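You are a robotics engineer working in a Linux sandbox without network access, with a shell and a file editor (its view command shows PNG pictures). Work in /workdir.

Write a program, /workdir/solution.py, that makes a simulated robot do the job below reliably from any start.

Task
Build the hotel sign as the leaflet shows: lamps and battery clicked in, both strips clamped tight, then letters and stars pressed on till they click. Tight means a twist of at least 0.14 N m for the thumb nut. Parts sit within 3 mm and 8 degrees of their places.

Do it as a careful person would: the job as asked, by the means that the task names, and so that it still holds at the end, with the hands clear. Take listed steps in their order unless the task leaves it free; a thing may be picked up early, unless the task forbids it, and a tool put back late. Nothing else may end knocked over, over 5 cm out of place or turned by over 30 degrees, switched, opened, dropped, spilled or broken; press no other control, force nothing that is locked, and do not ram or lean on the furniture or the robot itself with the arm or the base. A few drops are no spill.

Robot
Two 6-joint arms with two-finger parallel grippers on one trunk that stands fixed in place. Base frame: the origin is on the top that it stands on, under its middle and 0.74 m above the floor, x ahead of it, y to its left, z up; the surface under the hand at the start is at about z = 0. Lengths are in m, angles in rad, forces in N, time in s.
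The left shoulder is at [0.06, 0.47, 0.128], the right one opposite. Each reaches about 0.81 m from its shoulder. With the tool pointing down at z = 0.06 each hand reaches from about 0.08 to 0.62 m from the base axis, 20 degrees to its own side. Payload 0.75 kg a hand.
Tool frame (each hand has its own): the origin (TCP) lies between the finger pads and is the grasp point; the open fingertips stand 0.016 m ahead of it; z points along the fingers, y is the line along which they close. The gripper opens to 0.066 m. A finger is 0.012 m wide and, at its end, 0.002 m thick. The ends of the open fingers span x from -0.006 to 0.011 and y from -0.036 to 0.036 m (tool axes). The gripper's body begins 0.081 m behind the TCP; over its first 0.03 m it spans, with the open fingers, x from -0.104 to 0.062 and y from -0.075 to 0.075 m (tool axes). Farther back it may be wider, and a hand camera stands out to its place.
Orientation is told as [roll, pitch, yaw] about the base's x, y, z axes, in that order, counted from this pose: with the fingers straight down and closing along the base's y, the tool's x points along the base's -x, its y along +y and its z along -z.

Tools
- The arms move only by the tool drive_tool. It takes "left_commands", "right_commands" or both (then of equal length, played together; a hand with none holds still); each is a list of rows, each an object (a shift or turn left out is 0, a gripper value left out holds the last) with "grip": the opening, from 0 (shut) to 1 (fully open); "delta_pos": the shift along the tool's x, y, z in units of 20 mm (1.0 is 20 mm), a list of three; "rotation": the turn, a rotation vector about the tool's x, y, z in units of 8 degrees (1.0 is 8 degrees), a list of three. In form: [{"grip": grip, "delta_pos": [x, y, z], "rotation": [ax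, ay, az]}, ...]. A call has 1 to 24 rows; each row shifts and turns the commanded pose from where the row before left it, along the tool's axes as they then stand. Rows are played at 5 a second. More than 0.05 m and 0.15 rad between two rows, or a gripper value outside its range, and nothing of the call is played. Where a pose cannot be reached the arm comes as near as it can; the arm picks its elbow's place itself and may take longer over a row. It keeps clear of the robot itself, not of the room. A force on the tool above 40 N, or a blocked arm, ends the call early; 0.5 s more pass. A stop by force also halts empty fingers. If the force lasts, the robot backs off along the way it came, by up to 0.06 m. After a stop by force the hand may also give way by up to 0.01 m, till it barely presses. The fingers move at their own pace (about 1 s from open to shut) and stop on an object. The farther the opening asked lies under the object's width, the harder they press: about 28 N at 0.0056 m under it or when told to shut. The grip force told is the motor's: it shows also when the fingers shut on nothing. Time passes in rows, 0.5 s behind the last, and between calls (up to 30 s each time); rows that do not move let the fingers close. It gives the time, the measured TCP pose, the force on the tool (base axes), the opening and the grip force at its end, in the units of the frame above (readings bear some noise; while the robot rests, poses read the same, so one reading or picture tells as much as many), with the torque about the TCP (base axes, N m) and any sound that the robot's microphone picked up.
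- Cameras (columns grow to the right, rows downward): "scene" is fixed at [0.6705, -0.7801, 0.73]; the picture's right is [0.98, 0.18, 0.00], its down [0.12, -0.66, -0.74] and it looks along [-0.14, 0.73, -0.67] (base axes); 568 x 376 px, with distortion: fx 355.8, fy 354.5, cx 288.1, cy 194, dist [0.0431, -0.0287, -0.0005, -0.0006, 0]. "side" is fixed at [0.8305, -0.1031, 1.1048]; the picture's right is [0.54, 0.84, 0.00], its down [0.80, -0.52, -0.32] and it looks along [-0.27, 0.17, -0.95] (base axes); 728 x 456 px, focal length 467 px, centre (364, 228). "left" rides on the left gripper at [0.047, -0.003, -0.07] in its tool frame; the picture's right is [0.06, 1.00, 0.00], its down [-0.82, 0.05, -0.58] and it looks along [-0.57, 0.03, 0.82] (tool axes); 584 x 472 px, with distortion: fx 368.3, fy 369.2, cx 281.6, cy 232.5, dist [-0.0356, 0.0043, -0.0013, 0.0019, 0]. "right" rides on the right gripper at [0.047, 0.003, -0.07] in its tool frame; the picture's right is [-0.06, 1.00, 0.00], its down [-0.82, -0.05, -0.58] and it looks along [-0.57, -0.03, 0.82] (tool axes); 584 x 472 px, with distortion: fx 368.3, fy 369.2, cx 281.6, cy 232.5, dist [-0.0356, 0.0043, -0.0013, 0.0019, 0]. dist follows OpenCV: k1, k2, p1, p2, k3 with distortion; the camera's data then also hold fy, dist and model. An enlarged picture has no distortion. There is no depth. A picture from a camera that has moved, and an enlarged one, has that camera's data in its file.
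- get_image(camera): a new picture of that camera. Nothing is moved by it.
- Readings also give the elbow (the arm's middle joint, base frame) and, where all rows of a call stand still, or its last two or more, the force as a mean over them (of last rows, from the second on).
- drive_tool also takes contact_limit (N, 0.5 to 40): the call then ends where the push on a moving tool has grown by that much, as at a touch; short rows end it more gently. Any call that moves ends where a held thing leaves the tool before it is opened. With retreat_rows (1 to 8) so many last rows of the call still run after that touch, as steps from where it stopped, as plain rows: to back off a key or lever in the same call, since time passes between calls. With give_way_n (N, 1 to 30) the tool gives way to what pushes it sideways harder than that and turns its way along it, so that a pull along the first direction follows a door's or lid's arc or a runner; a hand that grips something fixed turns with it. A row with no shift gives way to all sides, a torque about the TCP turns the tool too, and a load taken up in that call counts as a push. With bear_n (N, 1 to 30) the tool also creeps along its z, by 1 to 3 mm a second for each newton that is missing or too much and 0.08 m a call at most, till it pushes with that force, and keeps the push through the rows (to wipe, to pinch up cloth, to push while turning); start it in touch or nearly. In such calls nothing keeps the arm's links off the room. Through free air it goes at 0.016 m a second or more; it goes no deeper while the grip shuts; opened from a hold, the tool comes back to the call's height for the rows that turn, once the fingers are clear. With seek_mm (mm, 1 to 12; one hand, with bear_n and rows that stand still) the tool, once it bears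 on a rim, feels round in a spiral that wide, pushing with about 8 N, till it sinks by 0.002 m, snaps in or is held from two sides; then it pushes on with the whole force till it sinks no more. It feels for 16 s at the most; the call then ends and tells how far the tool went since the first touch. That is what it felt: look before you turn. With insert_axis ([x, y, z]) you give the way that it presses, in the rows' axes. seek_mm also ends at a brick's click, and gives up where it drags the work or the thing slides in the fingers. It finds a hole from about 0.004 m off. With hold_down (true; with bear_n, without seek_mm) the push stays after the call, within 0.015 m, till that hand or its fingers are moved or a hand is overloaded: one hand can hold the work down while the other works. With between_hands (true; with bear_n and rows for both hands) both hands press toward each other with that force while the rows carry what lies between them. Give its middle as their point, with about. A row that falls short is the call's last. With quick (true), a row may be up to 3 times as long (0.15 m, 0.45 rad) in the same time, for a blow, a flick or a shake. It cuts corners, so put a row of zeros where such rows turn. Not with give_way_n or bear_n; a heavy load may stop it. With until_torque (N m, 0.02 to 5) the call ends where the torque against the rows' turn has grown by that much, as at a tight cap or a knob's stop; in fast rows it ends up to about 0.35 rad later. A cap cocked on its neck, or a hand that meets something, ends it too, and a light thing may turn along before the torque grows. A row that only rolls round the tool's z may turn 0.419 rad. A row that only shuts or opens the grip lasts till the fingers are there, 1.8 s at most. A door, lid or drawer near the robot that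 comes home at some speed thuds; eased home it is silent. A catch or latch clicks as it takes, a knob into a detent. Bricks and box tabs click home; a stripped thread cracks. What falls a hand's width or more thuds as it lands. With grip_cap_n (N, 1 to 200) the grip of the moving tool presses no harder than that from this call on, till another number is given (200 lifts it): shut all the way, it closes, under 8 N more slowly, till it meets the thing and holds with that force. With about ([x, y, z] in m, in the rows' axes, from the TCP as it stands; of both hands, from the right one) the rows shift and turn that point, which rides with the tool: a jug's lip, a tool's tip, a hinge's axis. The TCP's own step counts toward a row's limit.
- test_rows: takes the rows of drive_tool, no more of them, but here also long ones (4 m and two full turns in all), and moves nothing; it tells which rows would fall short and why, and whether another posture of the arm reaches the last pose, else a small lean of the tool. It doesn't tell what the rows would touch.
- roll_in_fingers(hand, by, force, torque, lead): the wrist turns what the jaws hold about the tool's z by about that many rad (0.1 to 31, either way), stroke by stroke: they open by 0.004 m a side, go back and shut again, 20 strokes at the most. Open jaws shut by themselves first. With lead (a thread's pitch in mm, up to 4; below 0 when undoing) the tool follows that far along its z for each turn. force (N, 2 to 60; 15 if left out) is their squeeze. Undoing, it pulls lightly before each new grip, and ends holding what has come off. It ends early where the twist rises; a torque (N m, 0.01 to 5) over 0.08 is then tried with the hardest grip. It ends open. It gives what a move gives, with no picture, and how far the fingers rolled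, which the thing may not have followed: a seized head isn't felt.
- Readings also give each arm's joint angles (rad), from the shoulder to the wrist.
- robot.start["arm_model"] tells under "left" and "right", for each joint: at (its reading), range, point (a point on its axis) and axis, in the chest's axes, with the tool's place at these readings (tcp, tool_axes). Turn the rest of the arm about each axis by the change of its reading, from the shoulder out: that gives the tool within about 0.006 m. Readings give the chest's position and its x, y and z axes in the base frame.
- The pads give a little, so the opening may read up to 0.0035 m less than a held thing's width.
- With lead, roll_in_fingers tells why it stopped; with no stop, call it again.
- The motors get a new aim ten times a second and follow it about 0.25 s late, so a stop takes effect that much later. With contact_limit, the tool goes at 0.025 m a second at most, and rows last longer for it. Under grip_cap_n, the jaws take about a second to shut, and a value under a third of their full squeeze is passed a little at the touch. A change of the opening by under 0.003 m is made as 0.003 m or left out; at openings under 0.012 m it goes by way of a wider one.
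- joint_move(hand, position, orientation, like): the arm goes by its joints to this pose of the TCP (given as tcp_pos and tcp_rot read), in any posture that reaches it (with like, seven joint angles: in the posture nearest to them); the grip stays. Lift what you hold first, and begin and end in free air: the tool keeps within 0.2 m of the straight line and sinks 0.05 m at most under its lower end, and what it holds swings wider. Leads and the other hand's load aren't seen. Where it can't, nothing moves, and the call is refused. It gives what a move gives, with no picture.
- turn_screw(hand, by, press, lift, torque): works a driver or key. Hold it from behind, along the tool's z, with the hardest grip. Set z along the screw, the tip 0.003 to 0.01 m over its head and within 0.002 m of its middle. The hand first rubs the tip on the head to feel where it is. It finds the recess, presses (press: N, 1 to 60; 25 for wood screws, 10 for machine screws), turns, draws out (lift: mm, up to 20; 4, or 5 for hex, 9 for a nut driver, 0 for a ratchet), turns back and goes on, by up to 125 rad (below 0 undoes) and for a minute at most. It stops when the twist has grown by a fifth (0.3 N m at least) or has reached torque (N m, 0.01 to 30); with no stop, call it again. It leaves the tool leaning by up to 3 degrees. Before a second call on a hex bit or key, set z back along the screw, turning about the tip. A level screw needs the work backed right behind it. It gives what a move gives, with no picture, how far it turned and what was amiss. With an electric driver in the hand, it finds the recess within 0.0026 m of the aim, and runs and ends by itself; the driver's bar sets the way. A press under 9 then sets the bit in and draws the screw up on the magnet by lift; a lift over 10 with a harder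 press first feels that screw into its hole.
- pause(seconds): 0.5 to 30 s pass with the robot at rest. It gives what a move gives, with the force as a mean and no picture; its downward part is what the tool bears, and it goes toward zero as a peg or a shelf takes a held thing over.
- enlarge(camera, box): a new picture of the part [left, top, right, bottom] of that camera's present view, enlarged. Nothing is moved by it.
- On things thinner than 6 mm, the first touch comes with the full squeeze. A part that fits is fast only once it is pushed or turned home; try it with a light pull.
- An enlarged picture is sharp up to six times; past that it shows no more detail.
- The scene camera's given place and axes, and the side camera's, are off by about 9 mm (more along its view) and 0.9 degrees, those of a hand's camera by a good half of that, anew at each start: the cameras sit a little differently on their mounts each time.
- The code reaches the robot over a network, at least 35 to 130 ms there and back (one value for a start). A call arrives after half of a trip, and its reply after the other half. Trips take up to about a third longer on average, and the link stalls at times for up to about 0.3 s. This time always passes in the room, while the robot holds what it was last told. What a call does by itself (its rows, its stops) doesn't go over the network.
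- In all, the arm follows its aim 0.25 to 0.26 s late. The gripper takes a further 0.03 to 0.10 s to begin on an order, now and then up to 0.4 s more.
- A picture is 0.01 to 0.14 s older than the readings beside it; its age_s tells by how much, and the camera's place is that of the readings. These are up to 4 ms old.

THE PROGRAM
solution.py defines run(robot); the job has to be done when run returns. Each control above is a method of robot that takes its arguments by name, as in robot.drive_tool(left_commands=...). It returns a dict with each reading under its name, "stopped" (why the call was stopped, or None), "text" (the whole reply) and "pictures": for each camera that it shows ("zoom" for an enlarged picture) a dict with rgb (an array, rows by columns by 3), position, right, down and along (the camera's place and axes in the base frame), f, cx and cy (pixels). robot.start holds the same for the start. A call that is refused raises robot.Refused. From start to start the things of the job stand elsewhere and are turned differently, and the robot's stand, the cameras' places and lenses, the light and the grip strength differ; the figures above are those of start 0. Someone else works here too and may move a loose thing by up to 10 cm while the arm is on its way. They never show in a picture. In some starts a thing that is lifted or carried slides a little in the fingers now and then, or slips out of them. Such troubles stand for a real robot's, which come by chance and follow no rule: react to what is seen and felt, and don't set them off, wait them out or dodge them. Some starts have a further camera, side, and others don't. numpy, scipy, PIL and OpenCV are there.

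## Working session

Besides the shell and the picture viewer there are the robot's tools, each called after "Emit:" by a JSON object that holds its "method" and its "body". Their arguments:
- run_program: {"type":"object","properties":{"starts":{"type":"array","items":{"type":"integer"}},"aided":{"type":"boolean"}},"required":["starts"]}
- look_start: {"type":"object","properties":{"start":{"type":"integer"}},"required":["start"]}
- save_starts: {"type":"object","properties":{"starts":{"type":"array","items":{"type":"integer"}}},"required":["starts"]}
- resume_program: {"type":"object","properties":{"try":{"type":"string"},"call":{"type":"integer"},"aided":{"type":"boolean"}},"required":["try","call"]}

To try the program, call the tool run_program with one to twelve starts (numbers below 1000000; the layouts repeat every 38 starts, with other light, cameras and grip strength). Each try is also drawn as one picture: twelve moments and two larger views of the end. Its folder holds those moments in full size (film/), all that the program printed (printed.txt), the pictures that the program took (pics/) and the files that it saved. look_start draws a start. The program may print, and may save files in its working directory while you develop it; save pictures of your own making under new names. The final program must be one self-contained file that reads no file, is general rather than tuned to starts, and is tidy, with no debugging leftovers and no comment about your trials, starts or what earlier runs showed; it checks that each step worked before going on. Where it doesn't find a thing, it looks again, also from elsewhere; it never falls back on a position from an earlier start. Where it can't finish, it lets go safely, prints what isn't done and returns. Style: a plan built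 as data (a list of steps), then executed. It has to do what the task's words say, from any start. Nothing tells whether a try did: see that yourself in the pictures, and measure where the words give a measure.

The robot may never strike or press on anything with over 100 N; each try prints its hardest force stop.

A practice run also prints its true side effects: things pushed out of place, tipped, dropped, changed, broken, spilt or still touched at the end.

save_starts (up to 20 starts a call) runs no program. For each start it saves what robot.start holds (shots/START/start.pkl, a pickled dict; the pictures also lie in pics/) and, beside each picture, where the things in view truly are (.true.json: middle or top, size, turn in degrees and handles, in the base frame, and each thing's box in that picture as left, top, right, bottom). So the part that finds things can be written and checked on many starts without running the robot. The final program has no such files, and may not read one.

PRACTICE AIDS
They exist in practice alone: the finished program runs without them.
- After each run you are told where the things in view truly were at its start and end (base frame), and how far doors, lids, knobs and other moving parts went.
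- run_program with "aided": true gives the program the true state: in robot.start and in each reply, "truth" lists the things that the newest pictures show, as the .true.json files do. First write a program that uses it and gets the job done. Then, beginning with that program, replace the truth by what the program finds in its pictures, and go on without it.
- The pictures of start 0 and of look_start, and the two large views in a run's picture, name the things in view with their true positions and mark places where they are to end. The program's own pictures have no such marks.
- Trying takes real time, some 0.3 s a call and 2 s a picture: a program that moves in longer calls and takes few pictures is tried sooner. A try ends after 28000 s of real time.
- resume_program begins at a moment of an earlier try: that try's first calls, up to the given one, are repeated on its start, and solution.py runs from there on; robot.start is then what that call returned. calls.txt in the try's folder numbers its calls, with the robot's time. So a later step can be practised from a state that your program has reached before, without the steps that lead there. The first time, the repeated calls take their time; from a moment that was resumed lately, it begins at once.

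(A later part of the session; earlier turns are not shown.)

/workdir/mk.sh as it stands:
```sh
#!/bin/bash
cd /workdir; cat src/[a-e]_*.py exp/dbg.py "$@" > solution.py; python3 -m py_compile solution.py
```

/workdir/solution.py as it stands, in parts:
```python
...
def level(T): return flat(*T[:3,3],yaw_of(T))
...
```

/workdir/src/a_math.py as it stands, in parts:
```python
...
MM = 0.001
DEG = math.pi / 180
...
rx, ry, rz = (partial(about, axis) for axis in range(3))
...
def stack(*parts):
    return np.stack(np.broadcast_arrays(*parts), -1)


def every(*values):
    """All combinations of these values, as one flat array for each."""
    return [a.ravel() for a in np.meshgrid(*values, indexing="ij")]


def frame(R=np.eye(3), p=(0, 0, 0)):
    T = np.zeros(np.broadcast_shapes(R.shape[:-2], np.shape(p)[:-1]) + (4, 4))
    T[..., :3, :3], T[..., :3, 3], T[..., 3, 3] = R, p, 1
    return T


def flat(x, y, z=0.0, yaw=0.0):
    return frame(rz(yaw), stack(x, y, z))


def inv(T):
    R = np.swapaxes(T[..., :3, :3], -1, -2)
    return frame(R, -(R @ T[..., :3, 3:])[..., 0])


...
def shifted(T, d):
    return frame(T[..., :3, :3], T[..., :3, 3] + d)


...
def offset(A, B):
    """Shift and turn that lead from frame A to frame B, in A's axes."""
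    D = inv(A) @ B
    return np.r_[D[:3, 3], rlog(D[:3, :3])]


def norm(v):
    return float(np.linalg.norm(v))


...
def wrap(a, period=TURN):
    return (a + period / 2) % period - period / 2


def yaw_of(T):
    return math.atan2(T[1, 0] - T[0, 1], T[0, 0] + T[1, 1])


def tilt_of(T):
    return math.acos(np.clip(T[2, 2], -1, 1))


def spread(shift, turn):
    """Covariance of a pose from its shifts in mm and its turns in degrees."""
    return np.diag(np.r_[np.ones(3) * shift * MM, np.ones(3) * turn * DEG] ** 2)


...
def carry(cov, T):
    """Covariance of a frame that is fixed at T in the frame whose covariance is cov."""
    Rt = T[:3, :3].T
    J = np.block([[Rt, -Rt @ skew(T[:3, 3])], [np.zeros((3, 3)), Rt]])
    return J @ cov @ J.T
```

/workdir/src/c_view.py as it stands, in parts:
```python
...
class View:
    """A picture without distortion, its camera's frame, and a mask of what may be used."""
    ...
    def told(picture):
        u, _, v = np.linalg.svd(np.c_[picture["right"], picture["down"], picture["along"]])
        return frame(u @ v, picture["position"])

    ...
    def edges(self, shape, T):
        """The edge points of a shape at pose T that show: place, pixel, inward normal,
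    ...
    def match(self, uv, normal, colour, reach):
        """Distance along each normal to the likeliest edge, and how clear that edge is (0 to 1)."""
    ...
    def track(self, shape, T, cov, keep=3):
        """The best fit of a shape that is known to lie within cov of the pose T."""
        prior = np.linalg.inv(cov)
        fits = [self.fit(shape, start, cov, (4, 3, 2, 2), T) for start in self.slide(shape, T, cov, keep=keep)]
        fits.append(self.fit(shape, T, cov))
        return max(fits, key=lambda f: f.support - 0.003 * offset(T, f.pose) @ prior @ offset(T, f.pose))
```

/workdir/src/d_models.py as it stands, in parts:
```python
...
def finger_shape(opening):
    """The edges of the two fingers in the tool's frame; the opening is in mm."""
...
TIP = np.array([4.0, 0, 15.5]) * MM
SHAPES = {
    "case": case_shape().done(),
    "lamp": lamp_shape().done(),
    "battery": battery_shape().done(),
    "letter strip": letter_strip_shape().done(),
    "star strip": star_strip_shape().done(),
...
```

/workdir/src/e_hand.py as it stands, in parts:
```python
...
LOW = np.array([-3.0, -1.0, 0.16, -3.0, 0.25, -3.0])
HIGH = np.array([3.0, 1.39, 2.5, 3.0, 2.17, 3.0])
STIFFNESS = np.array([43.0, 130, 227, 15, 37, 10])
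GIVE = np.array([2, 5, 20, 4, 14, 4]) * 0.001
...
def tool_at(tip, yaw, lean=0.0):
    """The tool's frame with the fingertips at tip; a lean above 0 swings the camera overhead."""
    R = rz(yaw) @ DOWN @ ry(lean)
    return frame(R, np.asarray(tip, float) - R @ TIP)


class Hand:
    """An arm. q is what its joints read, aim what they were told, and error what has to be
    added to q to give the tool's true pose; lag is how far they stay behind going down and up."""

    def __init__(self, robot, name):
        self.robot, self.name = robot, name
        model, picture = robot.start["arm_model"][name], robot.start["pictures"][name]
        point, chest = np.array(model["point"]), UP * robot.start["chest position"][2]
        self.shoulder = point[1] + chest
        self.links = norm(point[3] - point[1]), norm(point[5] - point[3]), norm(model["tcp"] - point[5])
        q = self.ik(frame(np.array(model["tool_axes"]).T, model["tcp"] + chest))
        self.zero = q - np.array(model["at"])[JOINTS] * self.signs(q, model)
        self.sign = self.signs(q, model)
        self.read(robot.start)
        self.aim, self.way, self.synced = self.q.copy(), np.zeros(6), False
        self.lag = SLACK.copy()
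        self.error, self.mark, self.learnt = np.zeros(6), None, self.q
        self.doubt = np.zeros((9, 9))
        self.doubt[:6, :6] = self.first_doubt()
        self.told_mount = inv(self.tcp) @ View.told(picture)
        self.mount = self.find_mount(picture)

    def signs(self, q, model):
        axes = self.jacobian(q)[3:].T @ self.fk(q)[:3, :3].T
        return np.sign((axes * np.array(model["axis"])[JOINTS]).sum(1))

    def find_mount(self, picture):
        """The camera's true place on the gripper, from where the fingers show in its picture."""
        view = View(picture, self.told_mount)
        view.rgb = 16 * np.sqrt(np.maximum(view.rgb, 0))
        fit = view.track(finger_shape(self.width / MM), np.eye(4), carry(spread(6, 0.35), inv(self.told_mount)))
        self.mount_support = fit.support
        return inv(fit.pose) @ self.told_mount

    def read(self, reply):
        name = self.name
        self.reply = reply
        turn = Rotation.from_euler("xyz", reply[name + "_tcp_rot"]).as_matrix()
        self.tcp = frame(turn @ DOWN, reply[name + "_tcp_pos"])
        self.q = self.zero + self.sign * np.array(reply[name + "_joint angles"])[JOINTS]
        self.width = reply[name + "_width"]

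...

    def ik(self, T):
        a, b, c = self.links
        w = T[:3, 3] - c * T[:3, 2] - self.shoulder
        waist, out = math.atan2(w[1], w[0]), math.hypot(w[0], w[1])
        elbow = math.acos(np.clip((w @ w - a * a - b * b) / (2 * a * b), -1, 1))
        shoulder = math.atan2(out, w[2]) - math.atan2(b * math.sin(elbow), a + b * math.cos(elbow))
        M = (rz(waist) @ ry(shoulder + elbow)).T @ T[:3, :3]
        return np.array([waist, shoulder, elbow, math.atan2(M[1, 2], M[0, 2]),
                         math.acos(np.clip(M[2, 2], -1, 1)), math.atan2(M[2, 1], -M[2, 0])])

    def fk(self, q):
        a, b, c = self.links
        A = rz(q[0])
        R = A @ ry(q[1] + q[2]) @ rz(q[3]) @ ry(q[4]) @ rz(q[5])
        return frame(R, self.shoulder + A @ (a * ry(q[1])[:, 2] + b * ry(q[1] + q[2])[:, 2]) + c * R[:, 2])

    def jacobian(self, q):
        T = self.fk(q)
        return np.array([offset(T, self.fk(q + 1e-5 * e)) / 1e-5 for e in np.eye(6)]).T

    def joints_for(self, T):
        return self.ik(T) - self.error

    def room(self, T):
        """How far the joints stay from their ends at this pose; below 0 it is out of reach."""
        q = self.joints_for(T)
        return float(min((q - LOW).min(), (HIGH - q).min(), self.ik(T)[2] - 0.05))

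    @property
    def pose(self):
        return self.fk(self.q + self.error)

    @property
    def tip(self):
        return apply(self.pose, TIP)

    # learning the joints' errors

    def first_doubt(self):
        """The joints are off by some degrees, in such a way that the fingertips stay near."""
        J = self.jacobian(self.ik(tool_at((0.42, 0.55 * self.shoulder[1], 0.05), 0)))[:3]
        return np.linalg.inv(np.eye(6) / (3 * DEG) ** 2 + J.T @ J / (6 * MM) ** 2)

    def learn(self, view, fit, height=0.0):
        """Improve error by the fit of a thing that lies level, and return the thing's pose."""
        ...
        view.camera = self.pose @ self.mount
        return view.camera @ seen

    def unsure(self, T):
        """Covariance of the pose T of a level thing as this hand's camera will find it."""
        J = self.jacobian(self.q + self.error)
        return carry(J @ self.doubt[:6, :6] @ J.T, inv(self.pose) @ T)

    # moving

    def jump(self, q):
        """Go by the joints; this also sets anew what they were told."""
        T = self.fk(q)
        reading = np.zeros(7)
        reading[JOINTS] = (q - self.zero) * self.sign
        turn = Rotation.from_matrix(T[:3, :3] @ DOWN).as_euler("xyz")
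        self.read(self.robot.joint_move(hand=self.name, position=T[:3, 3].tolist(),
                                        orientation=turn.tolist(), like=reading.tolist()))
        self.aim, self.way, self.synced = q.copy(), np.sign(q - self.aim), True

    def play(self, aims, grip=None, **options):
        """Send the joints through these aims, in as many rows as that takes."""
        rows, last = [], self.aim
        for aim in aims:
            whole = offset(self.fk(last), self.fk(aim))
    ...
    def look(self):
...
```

View /workdir/tmp/m.png

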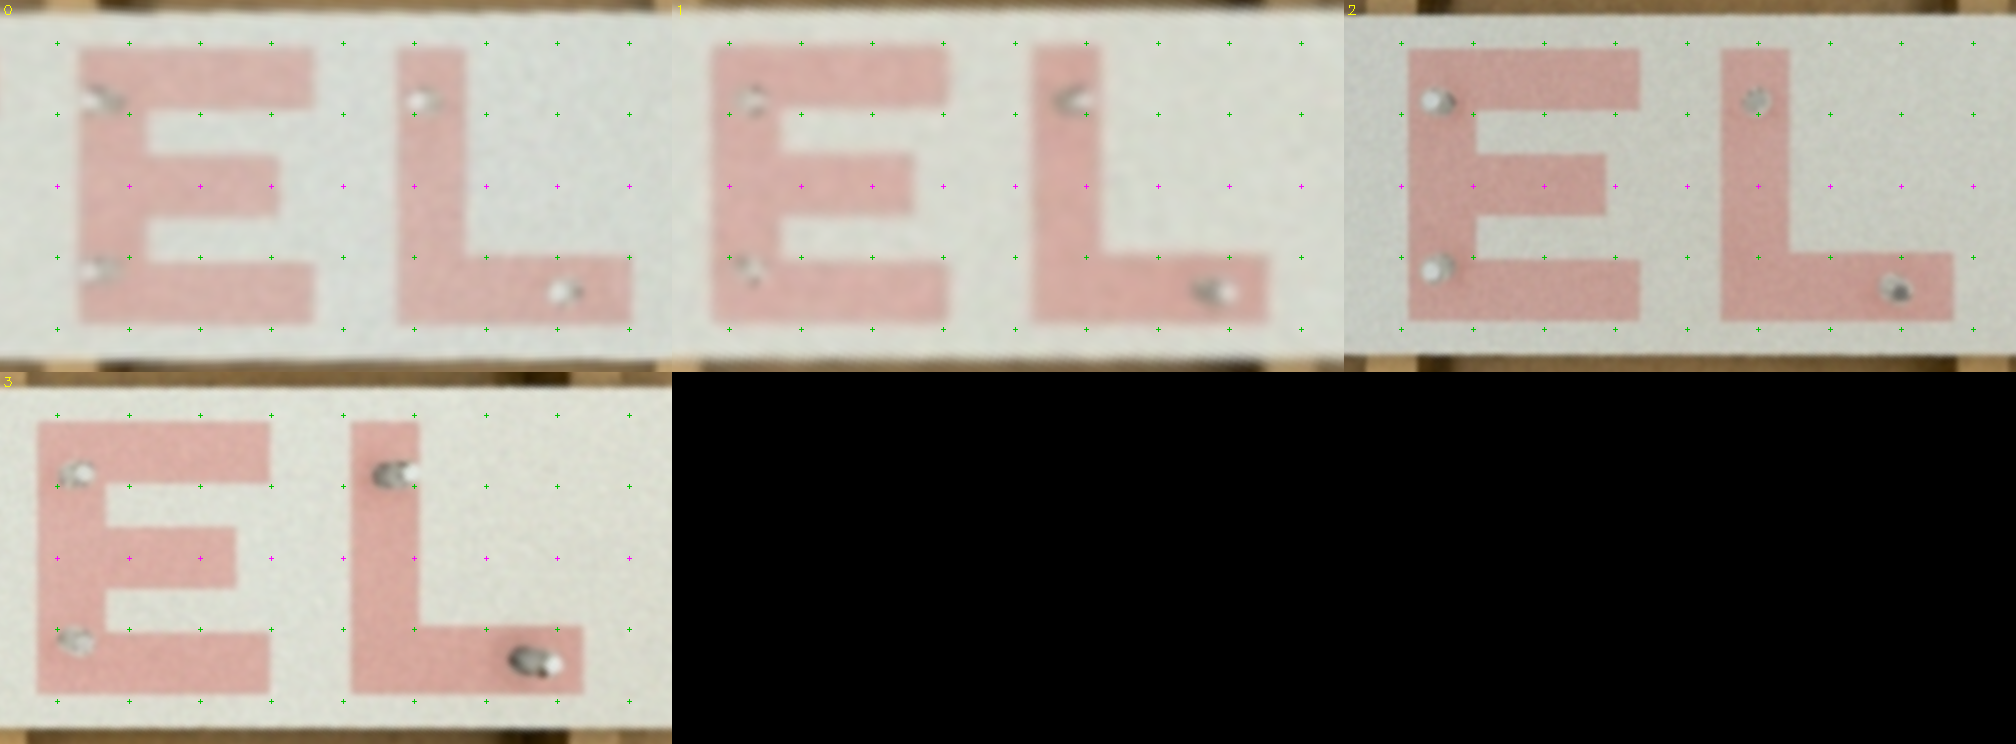

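```bash
cd /workdir && python3 - <<'E'
s=open('src/e_hand.py').read()

s=s.replace('''STIFFNESS = np.array([43.0, 130, 227, 15, 37, 10])''','''STIFFNESS = np.array([80.0, 250, 420, 20, 70, 8])''')
s=s.replace('''    return frame(R, np.asarray(tip, float) - R @ TIP)

''','''    return frame(R, np.asarray(tip, float) - R @ TIP)


def gripper_points(opening):
    """Points on the gripper, and for each the index of the margin that it stands for."""
    rows = []
    for z in (15.5, 11, 6, 0, -7, -15, -25, -38, -52, -66):
        back = 15.5 - z
        for x in np.linspace(-1.1 - 0.34 * back, 9.2 + 0.2 * back, 3):
            y = opening / MM / 2 + 2.2 + 0.39 * back
            rows += [(x, k * y, z, (back > 12) + (back > 35)) for k in (-1, 1)]
    rows += [(x, k * opening / MM / 2, 15.5, 0) for x in (-1.1, 9.2) for k in (-1, 1)]
    rows += [(x, y, -81, 3) for x in np.linspace(-104, 62, 8) for y in np.linspace(-75, 75, 7)]
    rows += [(x, y, -58, 2) for x in (40, 52, 64) for y in (-22, -8, 8, 22)]
    rows = np.array(rows)
    return rows[:, :3] * MM, rows[:, 3].astype(int)

''')
a=s.index("        self.error, self.mark, self.learnt"); b=s.index("    def signs(")
s=s[:a]+'''        self.error = np.zeros(6)
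        self.mount = self.find_mount(picture)

'''+s[b:]
s=s.replace('''        view = View(picture, self.told_mount)
        view.rgb = 16 * np.sqrt(np.maximum(view.rgb, 0))
        fit = view.track(finger_shape(self.width / MM), np.eye(4), carry(spread(6, 0.35), inv(self.told_mount)))
        self.mount_support = fit.support
        return inv(fit.pose) @ self.told_mount
''','''        told = inv(self.tcp) @ View.told(picture)
        view = View(picture, told)
        view.rgb = 16 * np.sqrt(np.maximum(view.rgb, 0))
        fit = view.track(finger_shape(self.width / MM), np.eye(4), carry(spread(6, 0.35), inv(told)))
        return inv(fit.pose) @ told
''')
a=s.index("    def ik(self, T):"); b=s.index("    def jacobian(")
s=s[:a]+'''    def ik(self, T):
        a, b, c = self.links
        x, y, z = np.moveaxis(T[..., :3, 3] - c * T[..., :3, 2] - self.shoulder, -1, 0)
        waist, out = np.arctan2(y, x), np.hypot(x, y)
        elbow = np.arccos(np.clip((out ** 2 + z ** 2 - a * a - b * b) / (2 * a * b), -1, 1))
        shoulder = np.arctan2(out, z) - np.arctan2(b * np.sin(elbow), a + b * np.cos(elbow))
        M = ry(-shoulder - elbow) @ rz(-waist) @ T[..., :3, :3]
        return stack(waist, shoulder, elbow, np.arctan2(M[..., 1, 2], M[..., 0, 2]),
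                     np.arccos(np.clip(M[..., 2, 2], -1, 1)), np.arctan2(M[..., 2, 1], -M[..., 2, 0]))

    def fk(self, q):
        a, b, c = self.links
        q = np.moveaxis(q, -1, 0)
        upper = rz(q[0]) @ ry(q[1])
        fore = upper @ ry(q[2])
        R = fore @ rz(q[3]) @ ry(q[4]) @ rz(q[5])
        return frame(R, self.shoulder + a * upper[..., 2] + b * fore[..., 2] + c * R[..., 2])

'''+s[b:]
a=s.index("    def jacobian("); b=s.index("    @property\n    def pose")
s=s[:a]+'''    def jacobian(self, q):
        T = self.fk(q)
        return np.array([offset(T, moved) / 1e-5 for moved in self.fk(q + 1e-5 * np.eye(6))]).T

    def joints_for(self, T):
        return np.clip(self.ik(T) - self.error, LOW, HIGH)

    def strain(self, T):
        """How badly a pose suits the arm: 0 at ease, about 1 nearly stretched, infinite out of reach."""
        exact = self.ik(T)
        q = exact - self.error
        room = np.minimum(np.minimum(q - LOW, HIGH - q).min(-1), exact[..., 2] - 0.15)
        cost = np.maximum(0.9 - exact[..., 2], 0) ** 2 * 3 + np.maximum(0.12 - room, 0) * 8
        return np.where(room > 0, cost, np.inf)

'''+s[b:]
a=s.index("    # learning the joints' errors"); b=s.index("    # moving")
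s=s[:a]+s[b:]
s=s.replace('''        self.read(self.robot.joint_move(hand=self.name, position=T[:3, 3].tolist(),
                                        orientation=turn.tolist(), like=reading.tolist()))
        self.aim, self.way, self.synced = q.copy(), np.sign(q - self.aim), True
''','''        try:
            self.read(self.robot.joint_move(hand=self.name, position=T[:3, 3].tolist(),
                                            orientation=turn.tolist(), like=reading.tolist()))
        except self.robot.Refused:
            return self.play([q])
        self.aim, self.way, self.synced = q.copy(), np.sign(q - self.aim), not self.reply["stopped"]
        return self.reply
''')
s=s.rstrip()+'''


class Calibration:
    """Learns the errors of both arms' joints from their views of the case, which lies level."""

    def __init__(self, hands):
        self.state, self.doubt, self.known = np.zeros(15), np.zeros((15, 15)), False
        self.part = {hand: slice(6 * i, 6 * i + 6) for i, hand in enumerate(hands)}
        self.last = {hand: hand.q for hand in hands}
        for hand, own in self.part.items():
            hand.error = self.state[own]
            J = hand.jacobian(hand.ik(tool_at((0.42, 0.55 * hand.shoulder[1], 0.05), 0)))[:3]
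            self.doubt[own, own] = np.linalg.inv(np.eye(6) / (3 * DEG) ** 2 + J.T @ J / (6 * MM) ** 2)

    def learn(self, hand, view, fit, touched=True):
        """Take in one fit of the case, set the view's camera right and return the case's pose."""
        seen, own = inv(view.camera) @ fit.pose, self.part[hand]
        self.doubt[own, own] += np.eye(6) * (0.0008 + 0.004 * norm(hand.q - self.last[hand])) ** 2
        self.doubt[12:, 12:] += touched * np.diag([1.5 * MM, 1.5 * MM, 0.5 * DEG]) ** 2
        self.last[hand], noise = hand.q, 6 * fit.cov + spread(0.3, 0.15)

        def miss(x):
            return offset(hand.fk(hand.q + x[own]) @ hand.mount @ seen, flat(x[12], x[13], 0, x[14]))

        for fresh in (not self.known, True):
            start, doubt = self.state.copy(), self.doubt.copy()
            if fresh:
                start[12:], doubt[12:], doubt[:, 12:] = np.r_[fit.pose[:2, 3], yaw_of(fit.pose)], 0, 0
                doubt[12:, 12:] = np.diag([0.1, 0.1, 1.0]) ** 2
            x = start
            for _ in range(3):
                r = miss(x)
                H = np.array([(miss(x + 1e-5 * e) - r) / 1e-5 for e in np.eye(15)]).T
                r = r + H @ (start - x)
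                S = np.linalg.inv(H @ doubt @ H.T + noise)
                x = start - doubt @ H.T @ S @ r
            if r @ S @ r < 25:
                self.state[:], self.doubt, self.known = x, doubt - doubt @ H.T @ S @ H @ doubt, True
                break
        view.camera = hand.pose @ hand.mount
        return view.camera @ seen

    def unsure(self, hand, T):
        """Covariance of the pose T of a thing at rest as this hand's camera will find it."""
        J, own = hand.jacobian(hand.q + hand.error), self.part[hand]
        return carry(J @ self.doubt[own, own] @ J.T, inv(hand.pose) @ T)
'''
open('src/e_hand.py','w').write(s)
E
cat > exp/dbg.py <<'E'


import time, pickle
_LOG=open('log.txt','w',buffering=1)
np.set_printoptions(precision=1,suppress=True,linewidth=220)
def log(*a): print(*a,file=_LOG)
def six(d): return np.r_[d[:3]/MM,d[3:]/DEG]
def p4(T): return np.r_[T[:3,3]/MM,yaw_of(T)/DEG,tilt_of(T)/DEG]
def _note(s,tag,r,q0):
    n=s.name
    extra=[(k,v) for k,v in r.items() if not k.startswith(('left','right','chest','time','text','stopped','pictures','truth','stops so'))]
    log(n[0],tag,'t',r['time'],'tip',s.tip*1000,'dq',np.round((s.q-q0)*1000).astype(int),'lag',np.round((s.aim-s.q)*1000).astype(int),'F',r.get(n+'_mean force',r[n+'_force']),'M',r[n+'_moment'],'w',r[n+'_width'],r[n+'_gripper_force'],r['stopped'] or '',extra or '')
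_RAW={}
def _wrap(name):
    _RAW[name]=getattr(Hand,name)
    f=getattr(Hand,name)
    def g(s,*a,**k):
        q0=s.q; r=f(s,*a,**k); _note(s,name+(str({x:y for x,y in k.items()}) if k else ''),s.reply,q0); return r
    setattr(Hand,name,g)
_wrap('jump'); _wrap('play')
_N=[0]
def shot(v,items,tag,keep=True):
    im=np.clip(v.rgb,0,255).astype(np.uint8)[:,:,::-1].copy()
    for shape,T in items:
        _,uv,n,col,w,J=v.edges(shape,T)
        if not len(uv): continue
        gap,clear=v.match(uv,n,col,2)
        for p,g,c in zip(uv,gap,clear):
            x,y=p.round().astype(int)
            cv2.rectangle(im,(x,y),(x,y),(0,255,0) if abs(g)<1 and c>0.4 else (255,0,255),-1)
    _N[0]+=1; cv2.imwrite(f'v{_N[0]:03d}_{tag}.jpg',im,[1,92])
    if keep: pickle.dump(dict(rgb=np.clip(v.rgb,0,255).astype(np.float16),f=v.f,c=v.c,free=v.free,camera=v.camera,poses=[T for _,T in items]),open(f'v{_N[0]:03d}_{tag}.pkl','wb'))
    log('  shot',_N[0],tag)
def truth(robot,name):
    r=robot.get_image(camera='scene'); out=[]
    for t in r.get('truth') or robot.start['truth']:
        if name in t['name']: out.append(flat(*t['centre'][:2],t['foot_top_z'][0],t['yaw']*DEG))
    return out
E
cat > exp/e10.py <<'E'
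def viewpoint(h,point,distance,slant=0.0,heading=None):
    yaw,lean=every(np.arange(24)*15*DEG,np.arange(-15,41,5)*DEG)
    T=tool_at((0,0,0),yaw,lean); C=T@h.mount
    T=shifted(T,np.asarray(point)-distance*C[:,:3,2]-C[:,:3,3])
    cost=3*np.abs(np.arccos(-C[:,2,2])-slant)+0.15*np.abs(h.ik(T)-h.q).max(1)+0.3*h.strain(T)
    if heading is not None: cost+=2*np.abs(wrap(yaw-heading))
    k=cost.argmin(); log('view',yaw[k]/DEG,lean[k]/DEG,cost[k]); return T[k]
def run(robot):
    L=Hand(robot,'left'); R=Hand(robot,'right'); cal=Calibration((L,R))
    C=[flat(*t['centre'][:2],0,t['yaw']*DEG) for t in robot.start['truth'] if 'case' in t['name']]
    C=C[0] if C else truth(robot,'case')[0]
    park=lambda h: h.jump(h.joints_for(tool_at((0.30,h.shoulder[1],0.2),0)))
    park(L); cov=spread((8,8,3),(1,1,3))
    for h,k in ((R,-1),(L,1)):
        h.jump(h.joints_for(viewpoint(h,(0.52,-0.04,0),0.36,20*DEG))); v=h.look(); shot(v,[],'first')
        az=math.atan2(C[1,3]-h.shoulder[1],C[0,3]-h.shoulder[0])
        for i,(d,s,dy) in enumerate(((0,0,0),(0.25,30,-0.9),(0.21,50,0),(0.25,30,0.9))):
            if i: h.jump(h.joints_for(viewpoint(h,C[:3,3],d,s*DEG,az+dy))); v=h.look()
            f=v.track(SHAPES['case'],C,cov+cal.unsure(h,C)); P=cal.learn(h,v,f,False) if f.support>0.55 else C
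            log(' sup %.2f'%f.support,p4(f.pose),p4(P),cal.state[:12]/DEG); C=flat(*P[:2,3],0,yaw_of(P)); cov=spread(3,1)
            shot(v,[(SHAPES['case'],P)],'cal')
        for x,y in ((0.38,0.08),(0.58,0.14),(0.58,0.40),(0.40,0.38)):
            h.jump(h.joints_for(viewpoint(h,(x,k*y-(0.04 if k<0 else 0),0),0.32))); shot(h.look(),[],'survey')
        park(h)
E
./mk.sh exp/e10.py
```

```text
(no output)
```

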